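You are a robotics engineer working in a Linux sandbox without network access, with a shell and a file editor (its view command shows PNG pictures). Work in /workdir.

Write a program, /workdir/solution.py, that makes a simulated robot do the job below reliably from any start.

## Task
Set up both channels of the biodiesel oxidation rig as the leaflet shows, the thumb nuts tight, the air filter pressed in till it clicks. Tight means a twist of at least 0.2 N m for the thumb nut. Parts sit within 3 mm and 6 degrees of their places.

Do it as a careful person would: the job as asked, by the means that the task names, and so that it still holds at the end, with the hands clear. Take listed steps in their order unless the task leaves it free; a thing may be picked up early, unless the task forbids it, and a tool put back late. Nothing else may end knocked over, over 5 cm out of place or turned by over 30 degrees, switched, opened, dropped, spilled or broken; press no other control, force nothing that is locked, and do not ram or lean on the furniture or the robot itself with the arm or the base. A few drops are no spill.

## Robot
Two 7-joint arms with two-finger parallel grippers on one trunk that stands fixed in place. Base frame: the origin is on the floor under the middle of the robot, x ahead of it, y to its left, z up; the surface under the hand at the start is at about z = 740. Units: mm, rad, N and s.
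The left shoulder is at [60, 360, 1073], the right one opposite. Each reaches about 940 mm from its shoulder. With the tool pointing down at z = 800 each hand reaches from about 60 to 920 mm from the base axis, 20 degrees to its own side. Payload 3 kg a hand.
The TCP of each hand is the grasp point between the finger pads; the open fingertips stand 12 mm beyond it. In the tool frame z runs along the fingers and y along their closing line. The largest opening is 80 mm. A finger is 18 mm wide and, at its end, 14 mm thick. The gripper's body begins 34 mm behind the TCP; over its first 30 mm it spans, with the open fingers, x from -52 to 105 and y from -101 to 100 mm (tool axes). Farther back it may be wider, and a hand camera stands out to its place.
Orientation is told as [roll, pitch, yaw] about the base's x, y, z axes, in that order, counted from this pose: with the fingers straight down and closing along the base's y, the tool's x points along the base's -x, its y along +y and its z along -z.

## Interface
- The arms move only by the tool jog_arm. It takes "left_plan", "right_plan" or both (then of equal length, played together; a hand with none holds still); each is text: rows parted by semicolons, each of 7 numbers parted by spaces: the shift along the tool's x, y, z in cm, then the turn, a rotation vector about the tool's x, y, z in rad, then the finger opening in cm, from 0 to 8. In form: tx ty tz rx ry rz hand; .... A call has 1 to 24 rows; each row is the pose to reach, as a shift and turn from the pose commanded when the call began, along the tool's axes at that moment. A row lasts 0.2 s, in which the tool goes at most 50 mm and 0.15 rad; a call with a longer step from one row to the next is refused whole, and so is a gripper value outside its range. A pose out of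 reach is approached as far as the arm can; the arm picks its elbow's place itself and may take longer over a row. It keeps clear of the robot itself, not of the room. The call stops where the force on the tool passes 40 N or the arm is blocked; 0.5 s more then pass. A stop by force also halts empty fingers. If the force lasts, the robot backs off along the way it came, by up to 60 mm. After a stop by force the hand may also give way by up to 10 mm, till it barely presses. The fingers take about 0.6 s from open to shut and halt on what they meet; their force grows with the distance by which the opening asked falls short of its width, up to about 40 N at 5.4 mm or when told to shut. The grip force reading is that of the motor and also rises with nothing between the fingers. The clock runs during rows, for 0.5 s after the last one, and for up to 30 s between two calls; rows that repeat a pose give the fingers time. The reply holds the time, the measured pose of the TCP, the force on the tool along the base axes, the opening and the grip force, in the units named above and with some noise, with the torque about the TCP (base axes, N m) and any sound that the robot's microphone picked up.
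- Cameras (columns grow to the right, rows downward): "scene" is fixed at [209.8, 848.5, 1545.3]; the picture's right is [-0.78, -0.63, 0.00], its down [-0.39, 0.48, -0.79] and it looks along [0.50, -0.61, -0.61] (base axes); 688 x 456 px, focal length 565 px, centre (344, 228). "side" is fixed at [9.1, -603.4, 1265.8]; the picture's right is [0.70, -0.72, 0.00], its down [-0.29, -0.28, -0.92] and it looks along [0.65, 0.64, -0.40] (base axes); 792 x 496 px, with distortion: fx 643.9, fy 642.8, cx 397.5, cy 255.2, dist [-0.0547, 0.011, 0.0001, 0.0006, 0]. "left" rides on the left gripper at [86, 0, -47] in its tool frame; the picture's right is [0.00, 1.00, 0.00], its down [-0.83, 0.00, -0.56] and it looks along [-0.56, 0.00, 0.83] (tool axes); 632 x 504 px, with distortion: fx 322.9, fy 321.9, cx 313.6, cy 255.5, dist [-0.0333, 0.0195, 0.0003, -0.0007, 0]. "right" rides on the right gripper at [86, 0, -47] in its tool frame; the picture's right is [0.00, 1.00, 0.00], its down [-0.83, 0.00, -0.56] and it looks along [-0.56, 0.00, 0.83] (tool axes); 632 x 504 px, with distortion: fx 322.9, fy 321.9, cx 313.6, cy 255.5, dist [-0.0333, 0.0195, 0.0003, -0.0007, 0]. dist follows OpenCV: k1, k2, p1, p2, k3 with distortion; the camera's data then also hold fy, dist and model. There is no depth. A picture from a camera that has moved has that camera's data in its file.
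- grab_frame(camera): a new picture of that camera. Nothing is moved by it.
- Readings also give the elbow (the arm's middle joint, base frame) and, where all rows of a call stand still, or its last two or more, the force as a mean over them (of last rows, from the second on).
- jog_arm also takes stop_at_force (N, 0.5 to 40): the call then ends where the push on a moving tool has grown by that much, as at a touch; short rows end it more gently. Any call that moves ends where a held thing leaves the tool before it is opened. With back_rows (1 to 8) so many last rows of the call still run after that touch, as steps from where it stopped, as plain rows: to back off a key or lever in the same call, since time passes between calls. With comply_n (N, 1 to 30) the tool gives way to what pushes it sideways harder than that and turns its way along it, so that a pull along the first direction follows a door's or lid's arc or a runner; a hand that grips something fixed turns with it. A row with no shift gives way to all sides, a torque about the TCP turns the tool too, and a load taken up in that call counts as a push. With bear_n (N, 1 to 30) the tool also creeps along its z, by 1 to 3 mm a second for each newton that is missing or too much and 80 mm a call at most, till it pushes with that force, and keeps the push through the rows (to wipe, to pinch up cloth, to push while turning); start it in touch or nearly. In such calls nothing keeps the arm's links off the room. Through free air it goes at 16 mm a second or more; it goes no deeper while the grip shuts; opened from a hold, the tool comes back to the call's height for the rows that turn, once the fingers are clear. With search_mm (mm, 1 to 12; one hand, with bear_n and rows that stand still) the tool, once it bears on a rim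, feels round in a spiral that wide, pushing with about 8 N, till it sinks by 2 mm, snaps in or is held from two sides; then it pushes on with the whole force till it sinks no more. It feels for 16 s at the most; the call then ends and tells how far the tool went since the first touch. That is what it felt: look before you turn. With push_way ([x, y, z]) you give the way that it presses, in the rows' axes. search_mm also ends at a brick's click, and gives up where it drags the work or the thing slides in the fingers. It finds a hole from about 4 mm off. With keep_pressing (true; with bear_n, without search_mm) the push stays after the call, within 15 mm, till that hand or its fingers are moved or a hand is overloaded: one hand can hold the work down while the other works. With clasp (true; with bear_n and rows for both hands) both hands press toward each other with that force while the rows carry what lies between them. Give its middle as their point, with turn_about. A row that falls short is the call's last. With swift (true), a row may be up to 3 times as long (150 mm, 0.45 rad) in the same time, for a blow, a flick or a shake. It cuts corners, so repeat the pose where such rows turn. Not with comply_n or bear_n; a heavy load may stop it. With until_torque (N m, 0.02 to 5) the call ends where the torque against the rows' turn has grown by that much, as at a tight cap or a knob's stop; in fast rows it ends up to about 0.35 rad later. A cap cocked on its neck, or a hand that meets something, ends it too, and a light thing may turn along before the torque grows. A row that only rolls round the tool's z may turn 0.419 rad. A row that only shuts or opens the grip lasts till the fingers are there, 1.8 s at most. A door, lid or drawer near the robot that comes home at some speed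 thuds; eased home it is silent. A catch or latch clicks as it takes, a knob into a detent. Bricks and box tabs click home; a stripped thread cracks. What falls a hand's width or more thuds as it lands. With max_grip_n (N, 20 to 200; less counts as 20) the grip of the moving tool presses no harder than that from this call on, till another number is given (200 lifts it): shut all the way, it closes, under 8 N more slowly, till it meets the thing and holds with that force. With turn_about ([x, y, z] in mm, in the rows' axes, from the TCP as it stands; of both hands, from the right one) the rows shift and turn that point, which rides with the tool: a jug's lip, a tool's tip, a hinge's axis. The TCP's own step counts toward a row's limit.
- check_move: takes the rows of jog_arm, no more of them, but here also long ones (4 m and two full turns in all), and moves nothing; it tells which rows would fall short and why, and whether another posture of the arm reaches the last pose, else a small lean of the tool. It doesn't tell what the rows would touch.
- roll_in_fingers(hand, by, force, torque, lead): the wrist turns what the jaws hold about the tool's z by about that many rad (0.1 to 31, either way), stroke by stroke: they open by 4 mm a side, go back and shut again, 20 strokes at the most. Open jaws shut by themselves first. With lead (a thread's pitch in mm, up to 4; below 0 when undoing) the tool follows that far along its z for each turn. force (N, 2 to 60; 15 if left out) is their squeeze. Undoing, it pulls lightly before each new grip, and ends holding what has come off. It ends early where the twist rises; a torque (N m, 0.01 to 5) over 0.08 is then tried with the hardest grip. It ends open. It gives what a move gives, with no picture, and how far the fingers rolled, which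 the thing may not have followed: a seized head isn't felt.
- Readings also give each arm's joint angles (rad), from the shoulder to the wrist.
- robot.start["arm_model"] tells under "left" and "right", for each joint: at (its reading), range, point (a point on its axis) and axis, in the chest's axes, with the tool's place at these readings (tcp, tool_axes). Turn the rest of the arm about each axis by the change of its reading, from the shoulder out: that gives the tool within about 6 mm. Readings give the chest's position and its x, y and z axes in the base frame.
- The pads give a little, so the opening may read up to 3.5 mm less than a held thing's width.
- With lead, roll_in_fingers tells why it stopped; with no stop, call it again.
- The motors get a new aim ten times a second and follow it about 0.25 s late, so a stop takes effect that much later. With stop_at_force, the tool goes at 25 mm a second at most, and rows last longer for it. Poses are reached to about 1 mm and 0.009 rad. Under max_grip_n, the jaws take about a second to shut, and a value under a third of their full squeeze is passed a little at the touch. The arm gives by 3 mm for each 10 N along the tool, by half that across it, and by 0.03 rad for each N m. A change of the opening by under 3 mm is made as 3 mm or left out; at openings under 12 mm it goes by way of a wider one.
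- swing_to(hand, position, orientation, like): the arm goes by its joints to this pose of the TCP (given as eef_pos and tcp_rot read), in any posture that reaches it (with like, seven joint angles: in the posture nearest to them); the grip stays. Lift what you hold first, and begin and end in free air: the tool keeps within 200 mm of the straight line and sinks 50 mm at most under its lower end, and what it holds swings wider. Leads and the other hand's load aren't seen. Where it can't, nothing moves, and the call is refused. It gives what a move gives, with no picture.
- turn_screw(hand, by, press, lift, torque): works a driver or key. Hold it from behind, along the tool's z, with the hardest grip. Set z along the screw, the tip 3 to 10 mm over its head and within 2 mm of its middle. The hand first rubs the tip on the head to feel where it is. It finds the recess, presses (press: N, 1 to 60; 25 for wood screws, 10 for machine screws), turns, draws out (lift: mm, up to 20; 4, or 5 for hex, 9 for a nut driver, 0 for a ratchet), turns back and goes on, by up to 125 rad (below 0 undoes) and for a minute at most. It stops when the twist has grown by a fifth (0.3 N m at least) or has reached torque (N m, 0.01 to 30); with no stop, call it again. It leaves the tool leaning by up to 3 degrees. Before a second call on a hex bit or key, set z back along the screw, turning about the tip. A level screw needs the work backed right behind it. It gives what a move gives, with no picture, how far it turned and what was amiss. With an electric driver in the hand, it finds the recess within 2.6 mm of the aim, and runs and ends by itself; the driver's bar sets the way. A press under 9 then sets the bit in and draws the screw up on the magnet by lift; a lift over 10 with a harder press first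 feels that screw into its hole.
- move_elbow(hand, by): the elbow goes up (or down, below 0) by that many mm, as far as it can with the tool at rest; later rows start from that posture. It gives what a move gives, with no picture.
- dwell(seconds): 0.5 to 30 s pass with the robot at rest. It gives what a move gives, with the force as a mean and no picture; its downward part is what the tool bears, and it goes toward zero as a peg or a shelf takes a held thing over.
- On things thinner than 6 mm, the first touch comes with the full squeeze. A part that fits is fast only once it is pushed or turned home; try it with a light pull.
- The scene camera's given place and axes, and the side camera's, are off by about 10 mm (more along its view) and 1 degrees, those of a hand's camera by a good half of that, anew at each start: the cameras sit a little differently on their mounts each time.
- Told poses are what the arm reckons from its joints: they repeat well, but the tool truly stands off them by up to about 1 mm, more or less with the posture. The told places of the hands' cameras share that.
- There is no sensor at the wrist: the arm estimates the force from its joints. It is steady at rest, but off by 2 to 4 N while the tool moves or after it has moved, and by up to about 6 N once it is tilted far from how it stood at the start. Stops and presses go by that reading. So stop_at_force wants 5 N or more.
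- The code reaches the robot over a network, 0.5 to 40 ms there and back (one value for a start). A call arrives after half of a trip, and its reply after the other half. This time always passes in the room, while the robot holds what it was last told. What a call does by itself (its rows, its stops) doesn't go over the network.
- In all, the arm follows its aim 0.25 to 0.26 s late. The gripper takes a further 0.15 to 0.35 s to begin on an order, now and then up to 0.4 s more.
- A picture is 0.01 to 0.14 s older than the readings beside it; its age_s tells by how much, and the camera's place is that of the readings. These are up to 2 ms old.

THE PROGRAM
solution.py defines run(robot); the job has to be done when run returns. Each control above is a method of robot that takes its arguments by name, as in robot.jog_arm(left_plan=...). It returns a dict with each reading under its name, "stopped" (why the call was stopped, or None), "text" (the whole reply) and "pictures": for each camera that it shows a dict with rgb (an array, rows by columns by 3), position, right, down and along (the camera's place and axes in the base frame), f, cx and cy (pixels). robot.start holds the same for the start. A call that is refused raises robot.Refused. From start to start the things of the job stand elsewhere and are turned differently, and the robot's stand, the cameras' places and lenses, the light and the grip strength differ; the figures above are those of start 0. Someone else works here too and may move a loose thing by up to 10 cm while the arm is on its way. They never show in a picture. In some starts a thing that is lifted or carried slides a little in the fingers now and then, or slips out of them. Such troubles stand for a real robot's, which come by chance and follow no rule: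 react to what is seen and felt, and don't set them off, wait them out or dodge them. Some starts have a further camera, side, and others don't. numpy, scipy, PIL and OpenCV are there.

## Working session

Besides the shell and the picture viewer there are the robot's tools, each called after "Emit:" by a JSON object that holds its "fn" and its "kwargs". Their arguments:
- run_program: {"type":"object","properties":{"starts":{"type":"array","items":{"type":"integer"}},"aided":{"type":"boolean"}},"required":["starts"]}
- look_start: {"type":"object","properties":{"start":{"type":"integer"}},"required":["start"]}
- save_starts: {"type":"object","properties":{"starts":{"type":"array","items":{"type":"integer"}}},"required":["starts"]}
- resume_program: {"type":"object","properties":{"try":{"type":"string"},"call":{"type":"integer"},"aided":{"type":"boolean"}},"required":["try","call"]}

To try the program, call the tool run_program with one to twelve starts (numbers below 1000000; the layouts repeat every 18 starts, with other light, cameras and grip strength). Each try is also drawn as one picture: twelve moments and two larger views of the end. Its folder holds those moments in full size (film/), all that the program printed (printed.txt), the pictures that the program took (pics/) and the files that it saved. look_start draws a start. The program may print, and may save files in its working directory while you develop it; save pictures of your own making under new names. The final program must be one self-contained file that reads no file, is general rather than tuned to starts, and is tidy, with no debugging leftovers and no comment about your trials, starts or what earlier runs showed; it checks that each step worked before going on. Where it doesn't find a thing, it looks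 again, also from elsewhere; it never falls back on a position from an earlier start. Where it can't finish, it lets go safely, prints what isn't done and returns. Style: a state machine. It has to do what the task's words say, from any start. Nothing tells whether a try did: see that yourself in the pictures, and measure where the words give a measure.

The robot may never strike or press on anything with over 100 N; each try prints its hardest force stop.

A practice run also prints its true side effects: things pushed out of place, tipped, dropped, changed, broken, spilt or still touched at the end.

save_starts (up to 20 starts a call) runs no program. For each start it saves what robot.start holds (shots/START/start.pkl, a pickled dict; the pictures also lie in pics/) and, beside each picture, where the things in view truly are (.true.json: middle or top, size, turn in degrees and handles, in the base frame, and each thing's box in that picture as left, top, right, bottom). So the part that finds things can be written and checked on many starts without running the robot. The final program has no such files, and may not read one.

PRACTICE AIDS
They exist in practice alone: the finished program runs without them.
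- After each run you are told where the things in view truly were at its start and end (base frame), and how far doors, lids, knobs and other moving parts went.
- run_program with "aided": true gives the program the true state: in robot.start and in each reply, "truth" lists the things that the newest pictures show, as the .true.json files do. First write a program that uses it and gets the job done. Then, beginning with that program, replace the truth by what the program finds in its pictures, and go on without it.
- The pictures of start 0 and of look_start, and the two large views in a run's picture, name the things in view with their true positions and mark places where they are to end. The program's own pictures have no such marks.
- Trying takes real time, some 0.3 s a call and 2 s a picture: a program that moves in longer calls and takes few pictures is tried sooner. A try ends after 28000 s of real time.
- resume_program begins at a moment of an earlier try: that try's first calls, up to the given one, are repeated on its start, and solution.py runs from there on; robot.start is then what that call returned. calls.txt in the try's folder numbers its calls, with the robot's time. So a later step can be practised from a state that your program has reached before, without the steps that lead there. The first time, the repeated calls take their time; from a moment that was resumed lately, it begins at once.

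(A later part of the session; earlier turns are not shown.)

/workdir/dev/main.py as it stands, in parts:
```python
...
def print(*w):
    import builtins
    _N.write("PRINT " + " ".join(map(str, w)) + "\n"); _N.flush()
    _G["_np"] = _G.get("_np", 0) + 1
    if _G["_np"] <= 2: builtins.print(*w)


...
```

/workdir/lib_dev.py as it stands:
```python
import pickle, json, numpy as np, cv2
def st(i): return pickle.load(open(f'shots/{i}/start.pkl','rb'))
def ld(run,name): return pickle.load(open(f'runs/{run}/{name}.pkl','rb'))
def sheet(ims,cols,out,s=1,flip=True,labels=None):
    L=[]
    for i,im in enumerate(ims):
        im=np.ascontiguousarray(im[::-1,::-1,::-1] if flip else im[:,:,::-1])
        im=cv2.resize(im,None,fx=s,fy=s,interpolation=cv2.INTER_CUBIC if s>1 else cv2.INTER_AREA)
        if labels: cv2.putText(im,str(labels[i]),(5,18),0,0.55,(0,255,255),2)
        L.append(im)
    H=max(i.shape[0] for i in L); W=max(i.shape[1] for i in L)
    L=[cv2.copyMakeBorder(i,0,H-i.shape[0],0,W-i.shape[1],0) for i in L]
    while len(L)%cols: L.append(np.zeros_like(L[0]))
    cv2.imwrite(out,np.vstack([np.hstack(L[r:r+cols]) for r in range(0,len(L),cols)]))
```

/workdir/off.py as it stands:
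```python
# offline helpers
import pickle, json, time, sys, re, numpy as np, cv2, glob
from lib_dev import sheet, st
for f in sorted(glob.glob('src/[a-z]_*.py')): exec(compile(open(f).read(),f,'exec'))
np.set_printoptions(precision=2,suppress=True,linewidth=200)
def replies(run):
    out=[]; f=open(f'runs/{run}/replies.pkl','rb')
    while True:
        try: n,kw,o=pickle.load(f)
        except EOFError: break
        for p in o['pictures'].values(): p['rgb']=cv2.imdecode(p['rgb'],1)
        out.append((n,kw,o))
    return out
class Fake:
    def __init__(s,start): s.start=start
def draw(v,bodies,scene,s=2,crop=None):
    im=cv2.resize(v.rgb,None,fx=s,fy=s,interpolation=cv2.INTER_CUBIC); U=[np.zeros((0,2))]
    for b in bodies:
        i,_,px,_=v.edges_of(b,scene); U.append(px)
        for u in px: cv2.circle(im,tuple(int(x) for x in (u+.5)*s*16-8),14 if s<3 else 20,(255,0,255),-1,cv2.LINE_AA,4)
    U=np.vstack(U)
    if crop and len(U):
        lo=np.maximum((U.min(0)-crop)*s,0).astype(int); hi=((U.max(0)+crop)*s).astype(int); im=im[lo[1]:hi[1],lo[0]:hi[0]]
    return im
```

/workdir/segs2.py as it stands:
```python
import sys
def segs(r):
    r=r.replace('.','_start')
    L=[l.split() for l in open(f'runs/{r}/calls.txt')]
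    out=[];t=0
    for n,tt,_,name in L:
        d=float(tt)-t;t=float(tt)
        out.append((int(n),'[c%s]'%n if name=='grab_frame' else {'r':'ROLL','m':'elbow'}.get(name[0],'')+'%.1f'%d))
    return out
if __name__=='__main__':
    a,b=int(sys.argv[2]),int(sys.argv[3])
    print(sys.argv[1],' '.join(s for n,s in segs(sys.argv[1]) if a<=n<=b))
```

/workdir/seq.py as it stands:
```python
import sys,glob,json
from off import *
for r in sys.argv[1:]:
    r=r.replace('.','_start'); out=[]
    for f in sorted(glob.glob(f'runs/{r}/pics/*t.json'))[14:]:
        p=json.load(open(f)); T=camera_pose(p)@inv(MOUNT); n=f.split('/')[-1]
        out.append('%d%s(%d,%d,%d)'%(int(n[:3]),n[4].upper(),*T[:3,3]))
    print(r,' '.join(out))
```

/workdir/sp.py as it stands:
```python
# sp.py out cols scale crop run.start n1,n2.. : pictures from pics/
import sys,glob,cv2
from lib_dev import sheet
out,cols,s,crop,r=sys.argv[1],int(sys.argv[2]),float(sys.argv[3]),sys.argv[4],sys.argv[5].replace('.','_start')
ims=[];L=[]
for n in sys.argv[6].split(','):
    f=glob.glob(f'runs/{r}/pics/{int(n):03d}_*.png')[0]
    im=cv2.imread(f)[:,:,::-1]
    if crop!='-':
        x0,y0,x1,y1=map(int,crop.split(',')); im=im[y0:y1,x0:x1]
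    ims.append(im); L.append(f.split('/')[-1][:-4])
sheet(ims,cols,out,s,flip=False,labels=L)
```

```bash
cd /workdir && python3 seq.py 048.157 048.159 048.160 048.161 048.162 048.164 | tr ' ' '\n' | grep -nE '048_|,91[56]\)' | tr '\n' ' '; echo; python3 sp.py /tmp/a154.png 4 0.6 - 048.154 181,190,194,198,205,209,302,305 ; python3 sp.py /tmp/a158.png 4 0.6 - 048.158 322,326,329,349,353,362,370,374; python3 sp.py /tmp/a163.png 4 0.6 - 048.163 86,89,104,114,126,291,294,326
python3 - <<'E'
import glob,cv2
from lib_dev import sheet
ims=[];L=[]
for s in range(153,165):
    f=sorted(glob.glob(f'runs/048_start{s}/film/*.png'))[-1]
    im=cv2.imread(f)[:,:,::-1]; ims.append(im); L.append(s)
print(im.shape)
sheet(ims,4,'/tmp/end048.png',480/im.shape[1],flip=False,labels=L)
E
```

```text
1:048_start157 28:147L(624,415,915) 29:149L(665,372,916) 30:152L(655,466,916) 97:048_start159 149:242R(533,-106,915) 150:244R(588,-131,915) 151:247R(543,-48,915) 192:048_start160 285:048_start161 337:246R(723,7,915) 376:048_start162 468:048_start164 
(400, 640, 3)
```

View /tmp/end048.png

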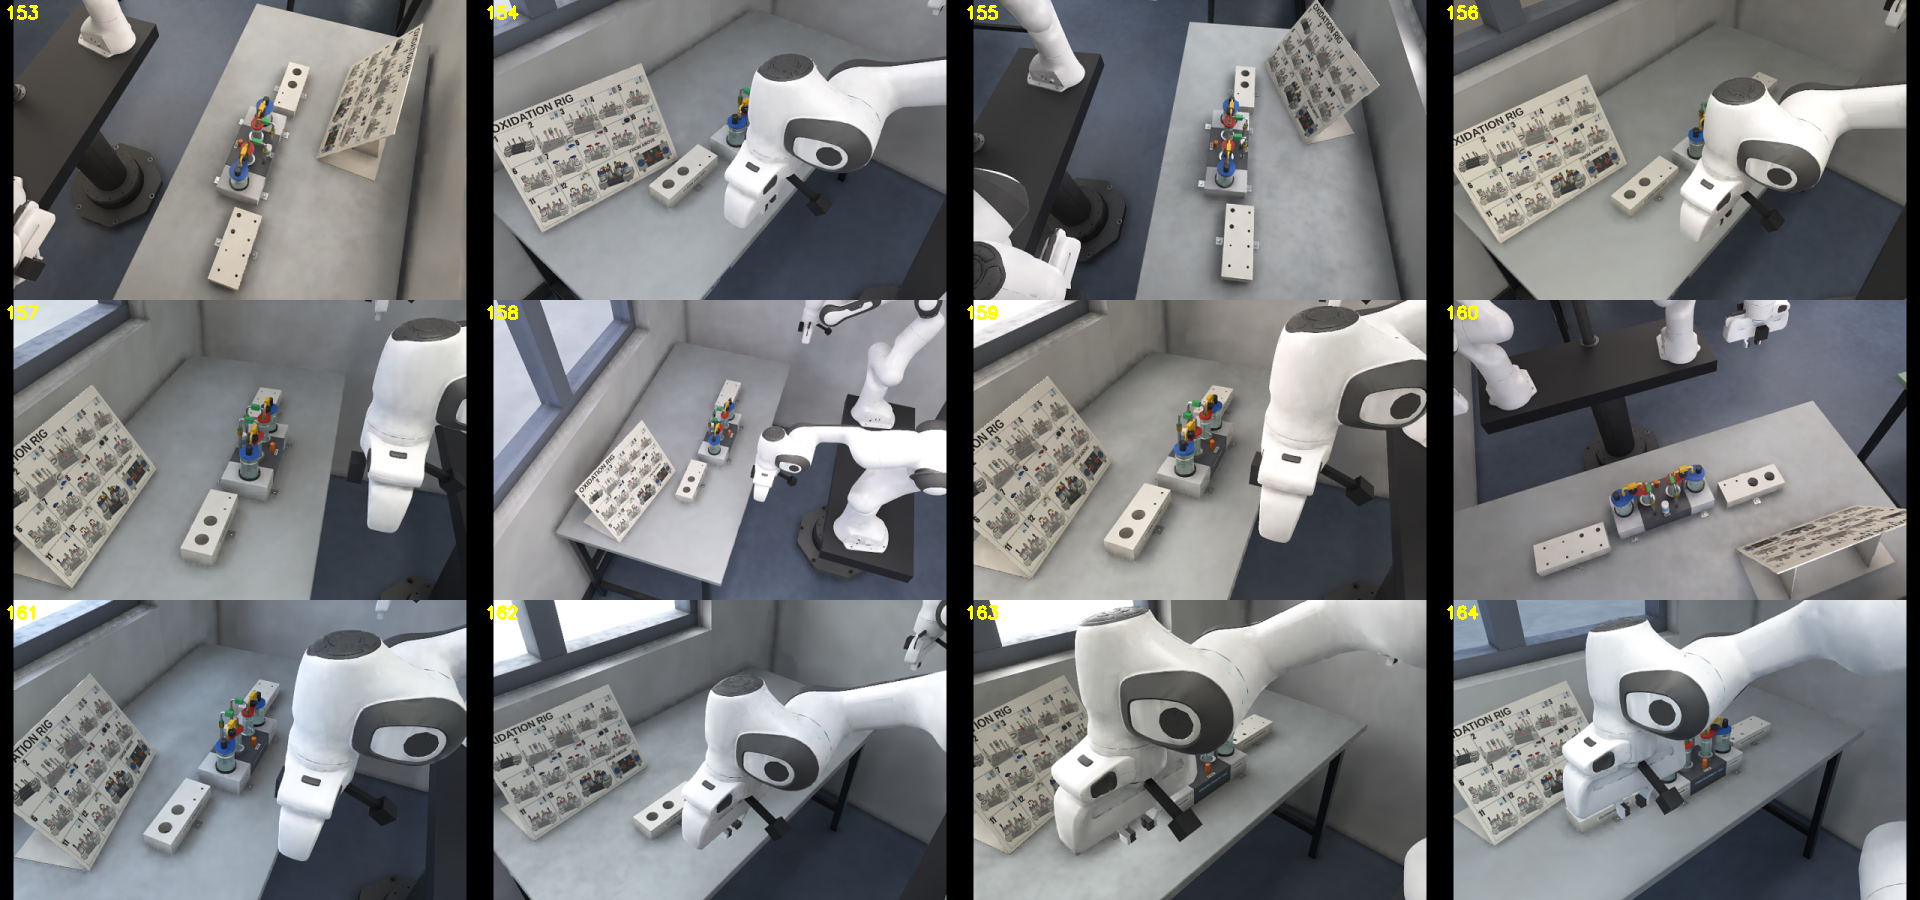

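```bash
cd /workdir && python3 - <<'E'
import glob,cv2
from lib_dev import sheet
ims=[];L=[]
for s in range(153,165):
    f=sorted(glob.glob(f'runs/048_start{s}/pics/*right.png'))[-1]
    im=cv2.imread(f)[:,:,::-1]; ims.append(im); L.append(s)
sheet(ims,4,'/tmp/end048b.png',0.78,flip=True,labels=L)
E
for s in 154 158 163; do echo == $s; python3 segs2.py 048.$s 1 999 | cut -c1-2500; done
```

```text
== 154
048.154 4.5 2.5 [c3] 3.2 [c5] 3.1 [c7] 3.8 [c9] 2.2 [c11] 1.4 [c13] 2.9 3.3 [c16] 3.2 [c18] 3.1 [c20] 4.0 [c22] 2.1 [c24] 1.4 [c26] 10.7 [c28] 1.8 1.3 1.5 [c32] 5.7 3.7 [c35] 1.3 1.7 1.5 1.4 5.3 2.6 3.3 [c43] 1.0 2.7 2.6 0.9 [c48] 4.1 2.7 [c51] 1.5 1.5 1.6 [c55] 5.0 [c57] 1.1 4.0 1.6 1.3 [c62] 8.0 1.5 [c65] 2.4 1.4 1.6 [c69] 4.2 [c71] 1.3 1.9 [c74] 8.2 1.4 1.4 1.3 [c79] 10.1 3.3 [c82] 3.4 1.4 1.5 [c86] 5.8 1.2 [c89] 1.3 4.2 1.5 1.3 [c94] 4.2 [c96] 2.1 1.8 1.3 [c100] 4.9 [c102] 1.3 4.5 1.5 1.4 [c107] 1.2 3.0 [c110] 1.6 1.7 1.6 [c114] 4.9 [c116] 1.2 4.8 1.5 1.4 [c121] 1.2 2.9 [c124] 1.6 1.7 2.1 [c128] 4.6 [c130] 1.2 2.7 1.8 1.3 [c135] 3.0 2.5 [c138] 2.1 1.7 1.6 [c142] 4.6 [c144] 1.4 3.0 1.5 1.3 [c149] 4.6 [c151] 4.2 [c153] 2.8 [c155] 4.8 [c157] 8.6 [c159] 1.7 1.7 1.9 [c163] 2.1 3.5 [c166] 2.8 [c168] 4.8 [c170] 9.1 [c172] 1.8 1.4 2.1 [c176] 2.4 4.4 [c179] 4.0 [c181] 1.0 1.8 2.1 [c185] 1.4 1.8 4.2 4.8 [c190] 1.2 5.4 3.2 1.5 1.4 [c196] 4.9 0.9 1.5 [c200] 1.7 1.8 2.0 [c204] 4.2 [c206] 1.2 5.3 2.7 [c210] 9.5 [c212] 1.7 1.5 1.4 [c216] 3.9 1.6 [c219] 1.6 1.4 1.5 [c223] 2.8 2.7 1.5 1.4 3.1 [c229] 1.6 1.4 1.5 [c233] 4.1 [c235] 1.2 5.3 2.1 [c239] 13.8 [c241] 1.7 1.3 1.4 [c245] 3.3 3.0 [c248] 1.7 1.3 1.9 [c252] 3.0 2.5 2.0 1.3 3.2 [c258] 1.6 1.4 1.8 [c262] 1.5 2.4 [c265] 2.8 [c267] 4.7 [c269] 10.1 [c271] 1.6 1.4 2.0 [c275] 3.9 [c277] 1.2 5.4 2.2 [c281] 4.6 [c283] 1.6 1.3 [c286] 2.6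 [c288] 1.4 1.3 1.6 [c292] 3.7 [c294] 1.2 2.0 1.2 5.3 2.0 1.0 1.3 0.9 ROLL61.9 0.9 ROLL62.5 1.4 ROLL28.9 1.3 1.3 [c310] 3.5 elbow1.5 2.9 [c314] 1.4 1.4 1.5 [c318] 4.1 [c320] 1.2 1.9 1.1 3.9 1.6 0.9 2.0 0.9 ROLL62.0 0.9 ROLL62.7 1.4 ROLL41.5 1.2 1.3 [c336] 4.9 2.2 [c339] 1.5 1.7 1.5 [c343] 4.1 [c345] 1.3 6.2 [c348] 18.6 1.6 1.6 1.3 [c353] 2.9 [c355] 2.3 1.7 1.5 [c359] 3.9 [c361] 1.3 6.1 [c364] 3.2 1.4 1.3 1.3 [c369] 7.4 2.8 [c372] 1.6 1.5 1.6 [c376] 5.0 [c378] 1.2 4.9 1.6 1.3 [c383] 1.2 3.2 [c386] 1.6 1.6 1.3 [c390] 4.4 [c392] 1.3 4.8 1.4 1.3 [c397] 2.5 [c399] 1.8 1.7 1.3 [c403] 4.9 [c405] 1.2 2.9 1.7 1.4 [c410] 5.1 1.1 1.2 [c414] 1.0 1.6 1.5 [c418] 6.0 2.6 [c421] 1.3 3.0 1.6 1.3 [c426] 3.3
== 158
048.158 4.1 2.5 [c3] 3.2 [c5] 3.2 [c7] 3.8 [c9] 2.0 [c11] 1.5 [c13] 3.3 3.5 [c16] 3.2 [c18] 3.2 [c20] 4.0 [c22] 2.1 [c24] 1.5 [c26] 12.7 [c28] 1.9 1.4 1.5 [c32] 5.7 3.7 [c35] 1.3 1.7 1.5 1.3 5.4 2.5 3.3 [c43] 1.1 3.0 2.5 0.9 [c48] 4.1 2.7 [c51] 1.9 1.6 1.5 [c55] 5.1 [c57] 1.2 4.1 1.3 1.3 [c62] 8.5 1.5 [c65] 1.9 1.3 1.6 [c69] 4.2 [c71] 1.3 4.2 1.4 1.3 [c76] 10.0 2.5 [c79] 2.0 1.4 1.3 [c83] 4.7 [c85] 1.2 4.4 1.3 1.3 [c90] 3.9 [c92] 1.9 1.8 1.5 [c96] 5.0 [c98] 1.3 4.7 1.8 1.3 [c103] 1.2 3.0 [c106] 1.4 1.7 1.6 [c110] 4.8 [c112] 1.2 4.8 1.6 1.3 [c117] 1.2 2.8 [c120] 2.0 1.7 2.1 [c124] 4.7 [c126] 1.2 3.0 1.6 1.3 [c131] 3.0 2.3 [c134] 2.0 1.7 2.0 [c138] 4.5 [c140] 1.3 2.9 1.5 1.3 [c145] 4.3 [c147] 1.6 1.7 1.5 [c151] 3.8 [c153] 1.2 5.3 2.7 [c157] 10.8 [c159] 2.0 1.3 1.3 [c163] 4.0 3.1 [c166] 1.7 1.7 1.6 [c170] 3.8 [c172] 1.2 5.4 3.1 1.3 1.3 [c178] 5.6 0.7 [c181] 1.8 1.4 2.0 [c185] 3.7 [c187] 1.2 5.3 2.1 [c191] 8.2 [c193] 1.5 1.3 1.3 [c197] 4.0 3.0 [c200] 2.3 1.4 2.1 [c204] 3.2 2.5 2.2 1.3 3.8 [c210] 1.6 1.4 1.5 [c214] 4.0 [c216] 1.3 5.3 2.4 [c220] 10.5 [c222] 2.0 1.3 1.4 [c226] 2.5 [c228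] 1.4 1.3 1.5 [c232] 3.6 [c234] 1.1 1.9 1.1 7.0 1.5 0.9 2.4 0.9 ROLL62.6 1.4 ROLL62.9 1.5 ROLL39.3 1.5 1.4 [c250] 3.6 3.0 [c253] 1.4 1.4 1.5 [c257] 4.0 [c259] 1.2 1.9 1.1 4.2 1.5 0.9 1.8 0.9 ROLL61.9 1.0 ROLL62.5 1.4 ROLL39.1 1.1 1.4 [c275] 4.9 0.9 [c278] 1.0 1.7 1.5 [c282] 1.5 1.4 [c285] 2.8 [c287] 4.8 [c289] 33.0 [c291] 1.6 1.6 1.5 [c295] 4.2 [c297] 1.2 7.2 1.5 1.3 [c302] 11.0 [c304] 1.5 2.0 1.6 [c308] 2.4 4.2 5.3 1.3 1.4 1.3 7.6 [c316] 2.4 [c318] 2.8 [c320] 4.8 [c322] 9.5 [c324] 1.2 1.4 2.0 [c328] 2.4 4.2 [c331] 5.2 1.7 [c334] 1.0 1.9 1.5 [c338] 1.6 1.8 4.2 5.4 1.5 [c344] 1.2 7.3 1.5 1.4 [c349] 7.6 4.6 [c352] 1.5 1.7 1.5 [c356] 5.1 [c358] 1.2 5.0 1.3 1.3 [c363] 3.0 elbow1.2 2.7 [c367] 1.5 1.6 1.5 [c371] 4.3 [c373] 1.2 4.9 1.3 1.4 [c378] 1.8 [c380] 1.0 1.6 1.6 [c384] 4.9 [c386] 1.2 3.0 1.5 1.4 [c391] 5.2 1.2 0.9 [c395] 1.5 1.6 1.6 [c399] 6.0 2.5 [c402] 1.3 2.9 1.5 1.3 [c407] 4.0
== 163
048.163 4.0 2.3 [c3] 3.1 [c5] 3.3 [c7] 3.7 [c9] 2.0 [c11] 1.5 [c13] 2.9 3.5 [c16] 3.2 [c18] 3.2 [c20] 4.0 [c22] 2.2 [c24] 1.5 [c26] 10.5 [c28] 2.1 1.3 1.5 [c32] 5.7 4.5 [c35] 1.3 1.7 1.5 1.3 5.3 2.6 3.1 [c43] 1.1 3.2 2.5 1.0 [c48] 3.9 2.5 [c51] 1.4 1.6 1.3 [c55] 5.0 [c57] 1.3 4.0 1.3 1.3 [c62] 8.2 1.4 [c65] 2.5 1.4 1.8 [c69] 1.5 1.1 [c72] 2.9 [c74] 4.7 [c76] 32.5 5.0 1.2 [c80] 2.1 2.8 1.7 [c84] 2.4 4.1 [c87] 24.4 [c89] 1.0 1.9 2.0 [c93] 1.8 1.8 3.6 elbow1.2 3.1 2.5 1.6 1.3 6.5 [c103] 1.9 1.3 1.6 [c107] 4.5 [c109] 1.2 4.1 1.3 1.4 [c114] 8.6 2.5 [c117] 1.8 1.4 1.5 [c121] 5.5 1.2 [c124] 1.2 4.1 1.5 1.3 [c129] 4.0 [c131] 1.9 1.8 1.5 [c135] 4.8 [c137] 1.3 4.8 1.5 1.3 [c142] 1.2 2.9 [c145] 1.3 1.7 1.5 [c149] 4.8 [c151] 1.3 4.7 1.3 1.3 [c156] 2.6 1.4 [c159] 1.5 1.7 2.0 [c163] 4.7 [c165] 1.2 3.1 1.6 1.3 [c170] 3.0 elbow1.4 2.3 [c174] 1.9 1.7 2.0 [c178] 4.7 [c180] 1.3 3.0 1.5 1.4 [c185] 2.0 [c187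] 2.2 [c189] 2.0 1.8 1.3 [c193] 3.8 [c195] 1.2 5.4 3.4 1.5 1.3 [c201] 3.3 2.8 [c204] 1.5 1.7 1.6 [c208] 3.8 [c210] 1.2 5.3 2.7 [c214] 8.4 [c216] 1.7 1.5 1.3 [c220] 5.3 [c222] 1.6 1.4 1.5 [c226] 3.7 [c228] 1.2 5.3 2.1 [c232] 8.8 [c234] 1.7 1.4 1.3 [c238] 3.2 2.9 [c241] 1.6 1.4 2.0 [c245] 3.0 2.6 1.9 1.3 3.2 [c251] 1.6 1.3 2.1 [c255] 2.1 2.3 [c258] 2.8 [c260] 4.7 [c262] 8.7 [c264] 2.8 [c266] 4.8 [c268] 2.9 [c270] 2.8 [c272] 4.8 [c274] 3.7 [c276] 2.8 [c278] 4.8 [c280] 3.6 [c282] 2.8 [c284] 4.8 [c286] 8.6 [c288] 1.6 1.4 1.7 [c292] 5.8 [c294] 1.3 5.3 2.4 [c298] 8.1 [c300] 1.5 1.4 1.3 [c304] 2.8 [c306] 1.4 1.3 1.6 [c310] 3.6 [c312] 1.2 1.8 1.1 5.5 1.6 0.9 1.9 1.0 ROLL62.4 1.4 ROLL62.2 1.4 ROLL51.5 1.1 1.4 [c328] 3.6 2.9 [c331] 1.4 1.4 1.5 [c335] 4.0 [c337] 1.2 2.0 1.1 5.1 2.0 0.9 1.4 0.9 ROLL61.2 1.0 ROLL62.4 0.9 ROLL48.1 1.1 1.4 [c353] 4.7 [c355] 1.5 1.6 1.6 [c359] 4.0 [c361] 1.3 6.1 [c364] 18.4 1.5 1.6 1.3 [c369] 2.4 [c371] 1.1 1.6 1.5 [c375] 3.9 [c377] 1.2 7.1 1.3 1.3 [c382] 6.4 1.1 [c385] 1.1 1.6 1.3 [c389] 5.1 [c391] 1.2 4.9 1.3 1.3 [c396] 3.1 2.9 [c399] 1.0 1.6 1.5 [c403] 4.4 [c405] 1.3 5.0 1.3 1.3 [c410] 2.5 [c412] 1.8 1.6 1.5 [c416] 5.0 [c418] 1.2 3.0 1.3 1.3 [c423] 5.1 1.2 0.9 [c427] 1.5 1.6 1.5 [c431] 6.0 2.5 [c434] 1.3 3.0 1.6 1.3 [c439] 3.3
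```

View /tmp/end048b.png

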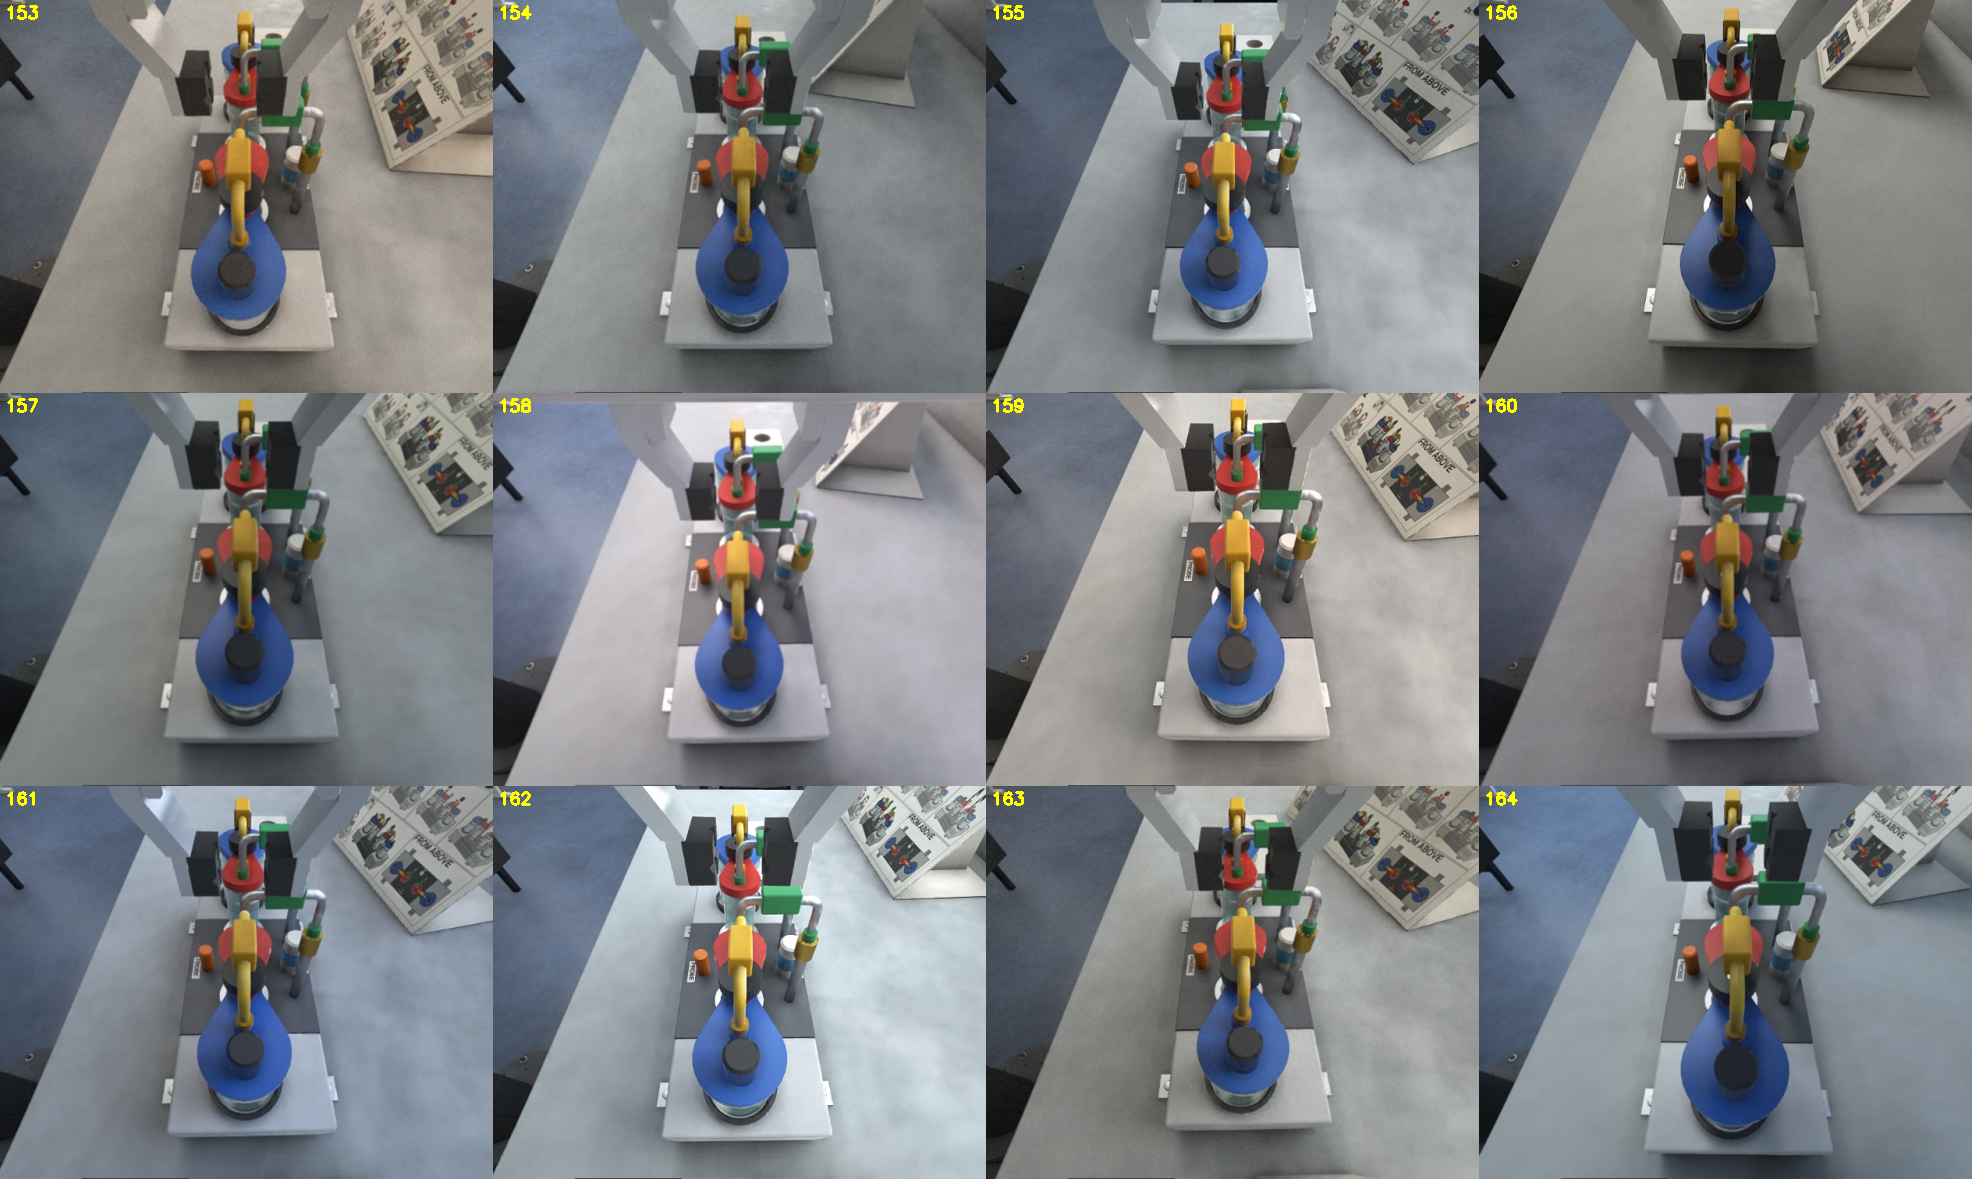

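View /tmp/a154.png

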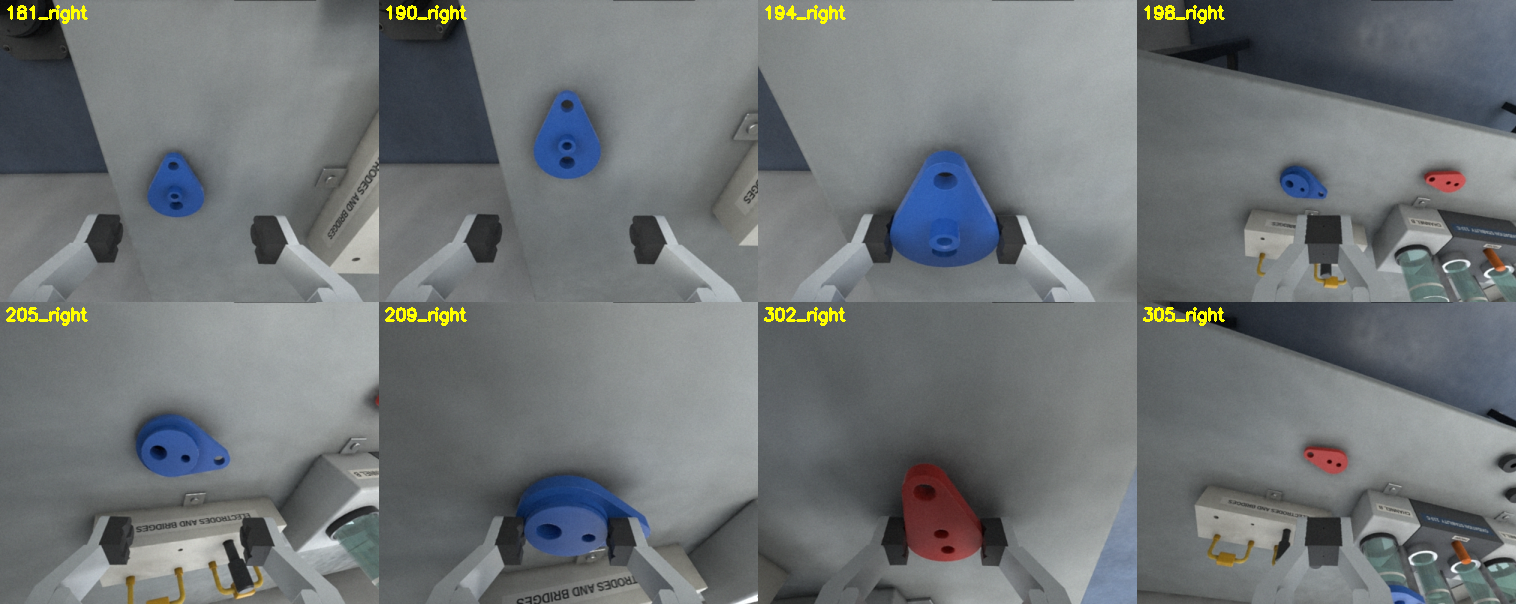

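View /tmp/a158.png

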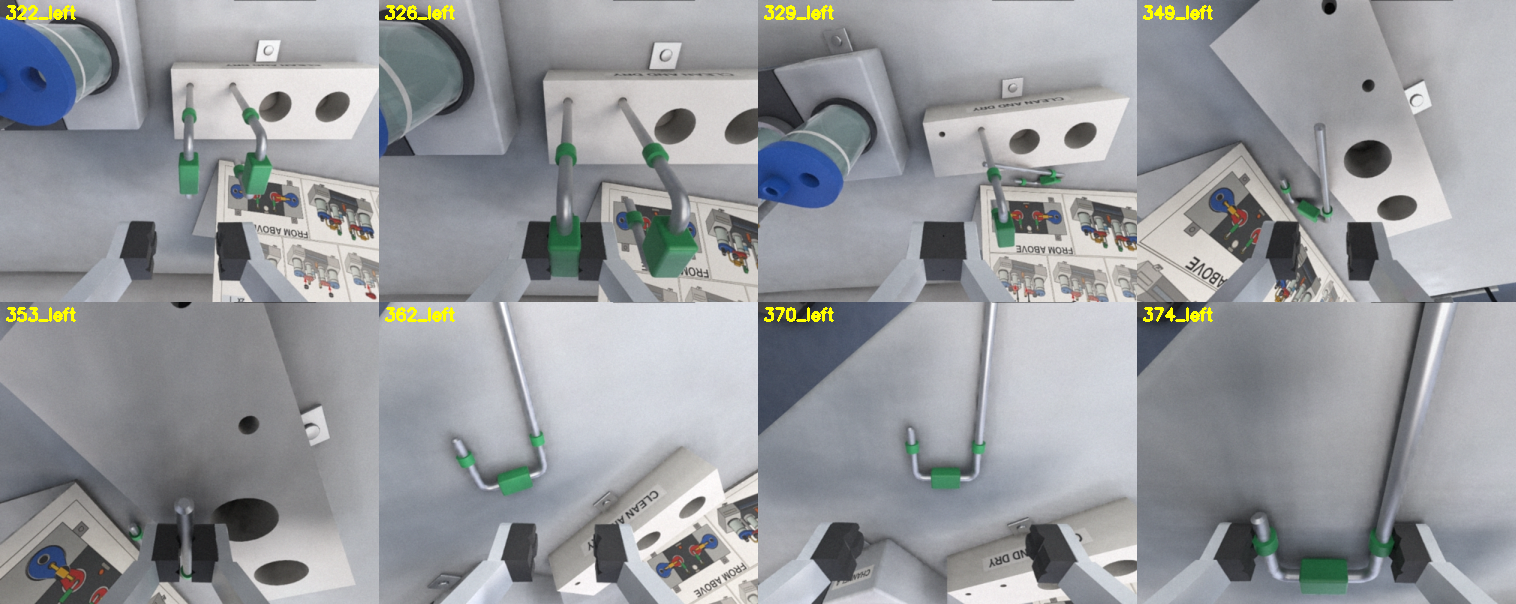

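View /tmp/a163.png

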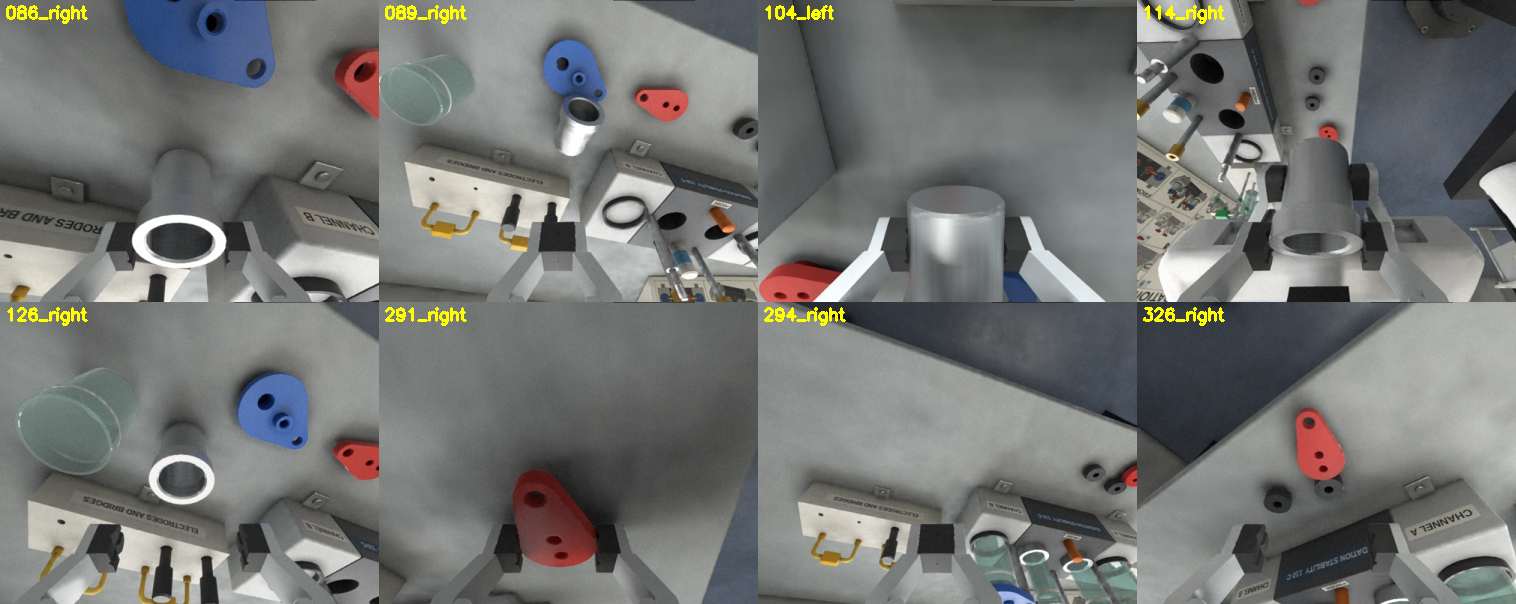

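```bash
cd /workdir && python3 seq.py 048.157 048.159 | tr ' ' '\n' | grep -B3 -A5 -E '^(147L|242R)' | tr '\n' ' '; echo; python3 segs2.py 048.155 180 215; python3 segs2.py 048.159 180 215; python3 - <<'E'
import glob,cv2
from lib_dev import sheet
ims=[];L=[]
def near(s,lo,hi):
    return [f for f in sorted(glob.glob(f'runs/048_start{s}/pics/*t.png')) if lo<=int(f.split('/')[-1][:3])<=hi]
for s,lo,hi in((155,240,257),(159,232,250),(157,143,156),(156,98,108)):
    fs=near(s,lo,hi); print(s,[f.split('/')[-1] for f in fs])
    fs=(fs+[fs[-1]]*6)[:6]
    for f in fs:
        ims.append(cv2.imread(f)[:,:,::-1]); L.append(f"{s} {f.split('/')[-1][:-4]}")
sheet(ims,6,'/tmp/mv.png',0.5,flip=False,labels=L)
E
for s in 153 154 155 156 157 158 159 160 161 162 163 164; do echo -n "$s: "; python3 segs2.py 048.$s 1 999 | grep -o 'ROLL[0-9.]*' | tr '\n' ' '; echo; done; cmp solution.py runs/048_start164/solution.py && echo same
```

```text
136L(727,91,930) 142L(725,90,905) 145L(673,421,853) 147L(624,415,915) 149L(665,372,916) 152L(655,466,916) 154L(611,413,854) 159L(610,413,803) 161L(727,166,878) -- 229L(722,90,927) 233R(578,-84,830) 240R(577,-84,830) 242R(533,-106,915) 244R(588,-131,915) 247R(543,-48,915) 249R(573,-130,830) 253R(573,-131,756) 255R(725,7,913) 
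048.155 1.7 1.5 1.4 [c183] 5.7 0.9 [c186] 1.6 1.4 1.5 [c190] 3.7 [c192] 1.4 5.4 2.4 [c196] 7.5 [c198] 1.6 1.8 1.3 [c202] 3.3 3.4 [c205] 1.6 1.4 1.7 1.9 0.9 1.2 1.4 [c213] 3.3 [c215]
048.159 [c180] 1.5 1.4 1.6 [c184] 3.8 [c186] 1.3 5.3 2.4 [c190] 12.5 [c192] 1.8 1.5 1.4 [c196] 3.4 3.6 [c199] 2.4 1.1 1.1 0.9 1.2 0.9 [c206] 1.7 [c208] 2.8 [c210] 4.8 [c212] 9.8 [c214] 1.6
155 ['240_right.png', '248_right.png', '251_right.png', '253_right.png', '255_right.png', '257_right.png']
159 ['233_right.png', '240_right.png', '242_right.png', '244_right.png', '247_right.png', '249_right.png']
157 ['145_left.png', '147_left.png', '149_left.png', '152_left.png', '154_left.png']
156 ['098_left.png', '100_left.png', '103_left.png', '105_left.png', '108_left.png']
153: ROLL62.3 ROLL62.0 ROLL36.0 ROLL61.8 ROLL62.9 ROLL52.7 
154: ROLL61.9 ROLL62.5 ROLL28.9 ROLL62.0 ROLL62.7 ROLL41.5 
155: ROLL64.3 ROLL63.7 ROLL55.7 ROLL63.0 ROLL64.3 ROLL40.2 
156: ROLL61.6 ROLL61.4 ROLL39.8 ROLL61.0 ROLL61.8 ROLL49.6 
157: ROLL64.7 ROLL64.3 ROLL54.6 ROLL63.7 ROLL64.9 ROLL40.1 
158: ROLL62.6 ROLL62.9 ROLL39.3 ROLL61.9 ROLL62.5 ROLL39.1 
159: ROLL62.5 ROLL61.6 ROLL39.2 ROLL61.6 ROLL62.0 ROLL39.3 
160: ROLL64.8 ROLL64.4 ROLL46.6 ROLL63.1 ROLL65.6 ROLL47.5 
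161: ROLL62.5 ROLL62.8 ROLL41.2 ROLL61.5 ROLL62.5 ROLL53.6 
162: ROLL62.9 ROLL62.3 ROLL41.0 ROLL62.9 ROLL64.1 ROLL38.7 
163: ROLL62.4 ROLL62.2 ROLL51.5 ROLL61.2 ROLL62.4 ROLL48.1 
164: ROLL63.1 ROLL63.2 ROLL39.5 ROLL62.6 ROLL62.4 ROLL78.4 
same
```

View /tmp/mv.png

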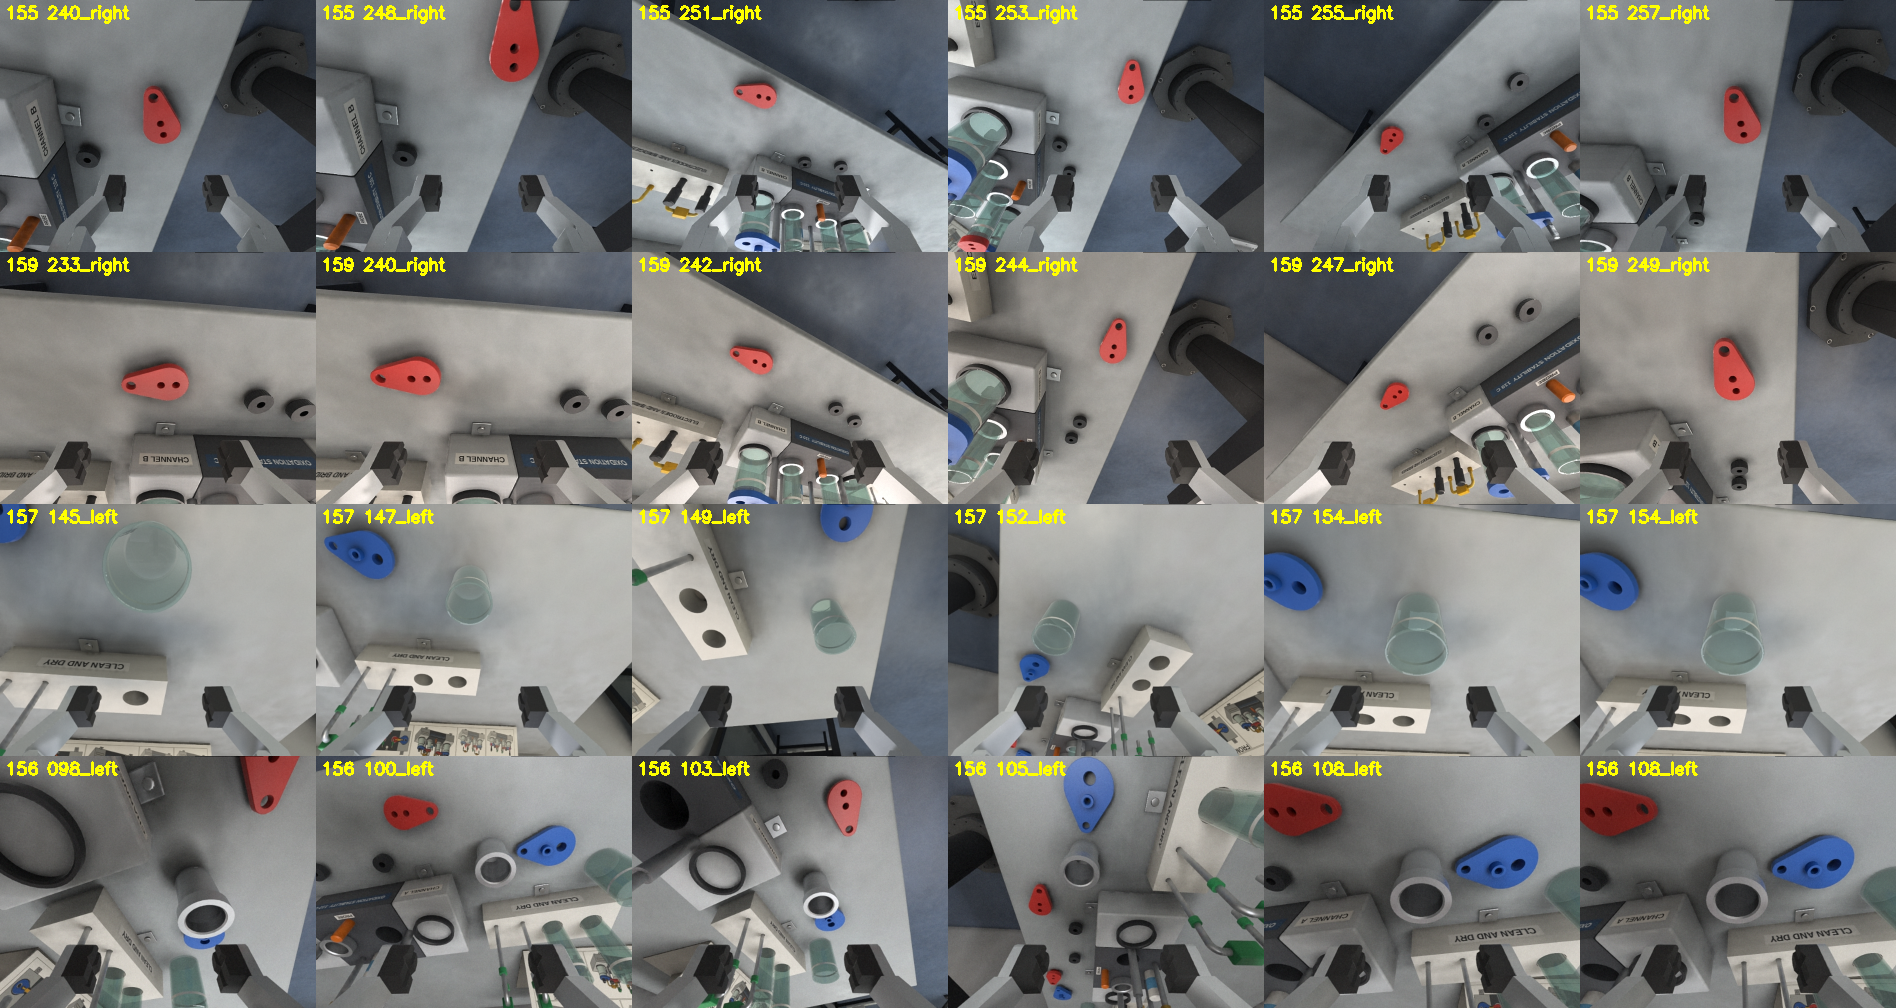

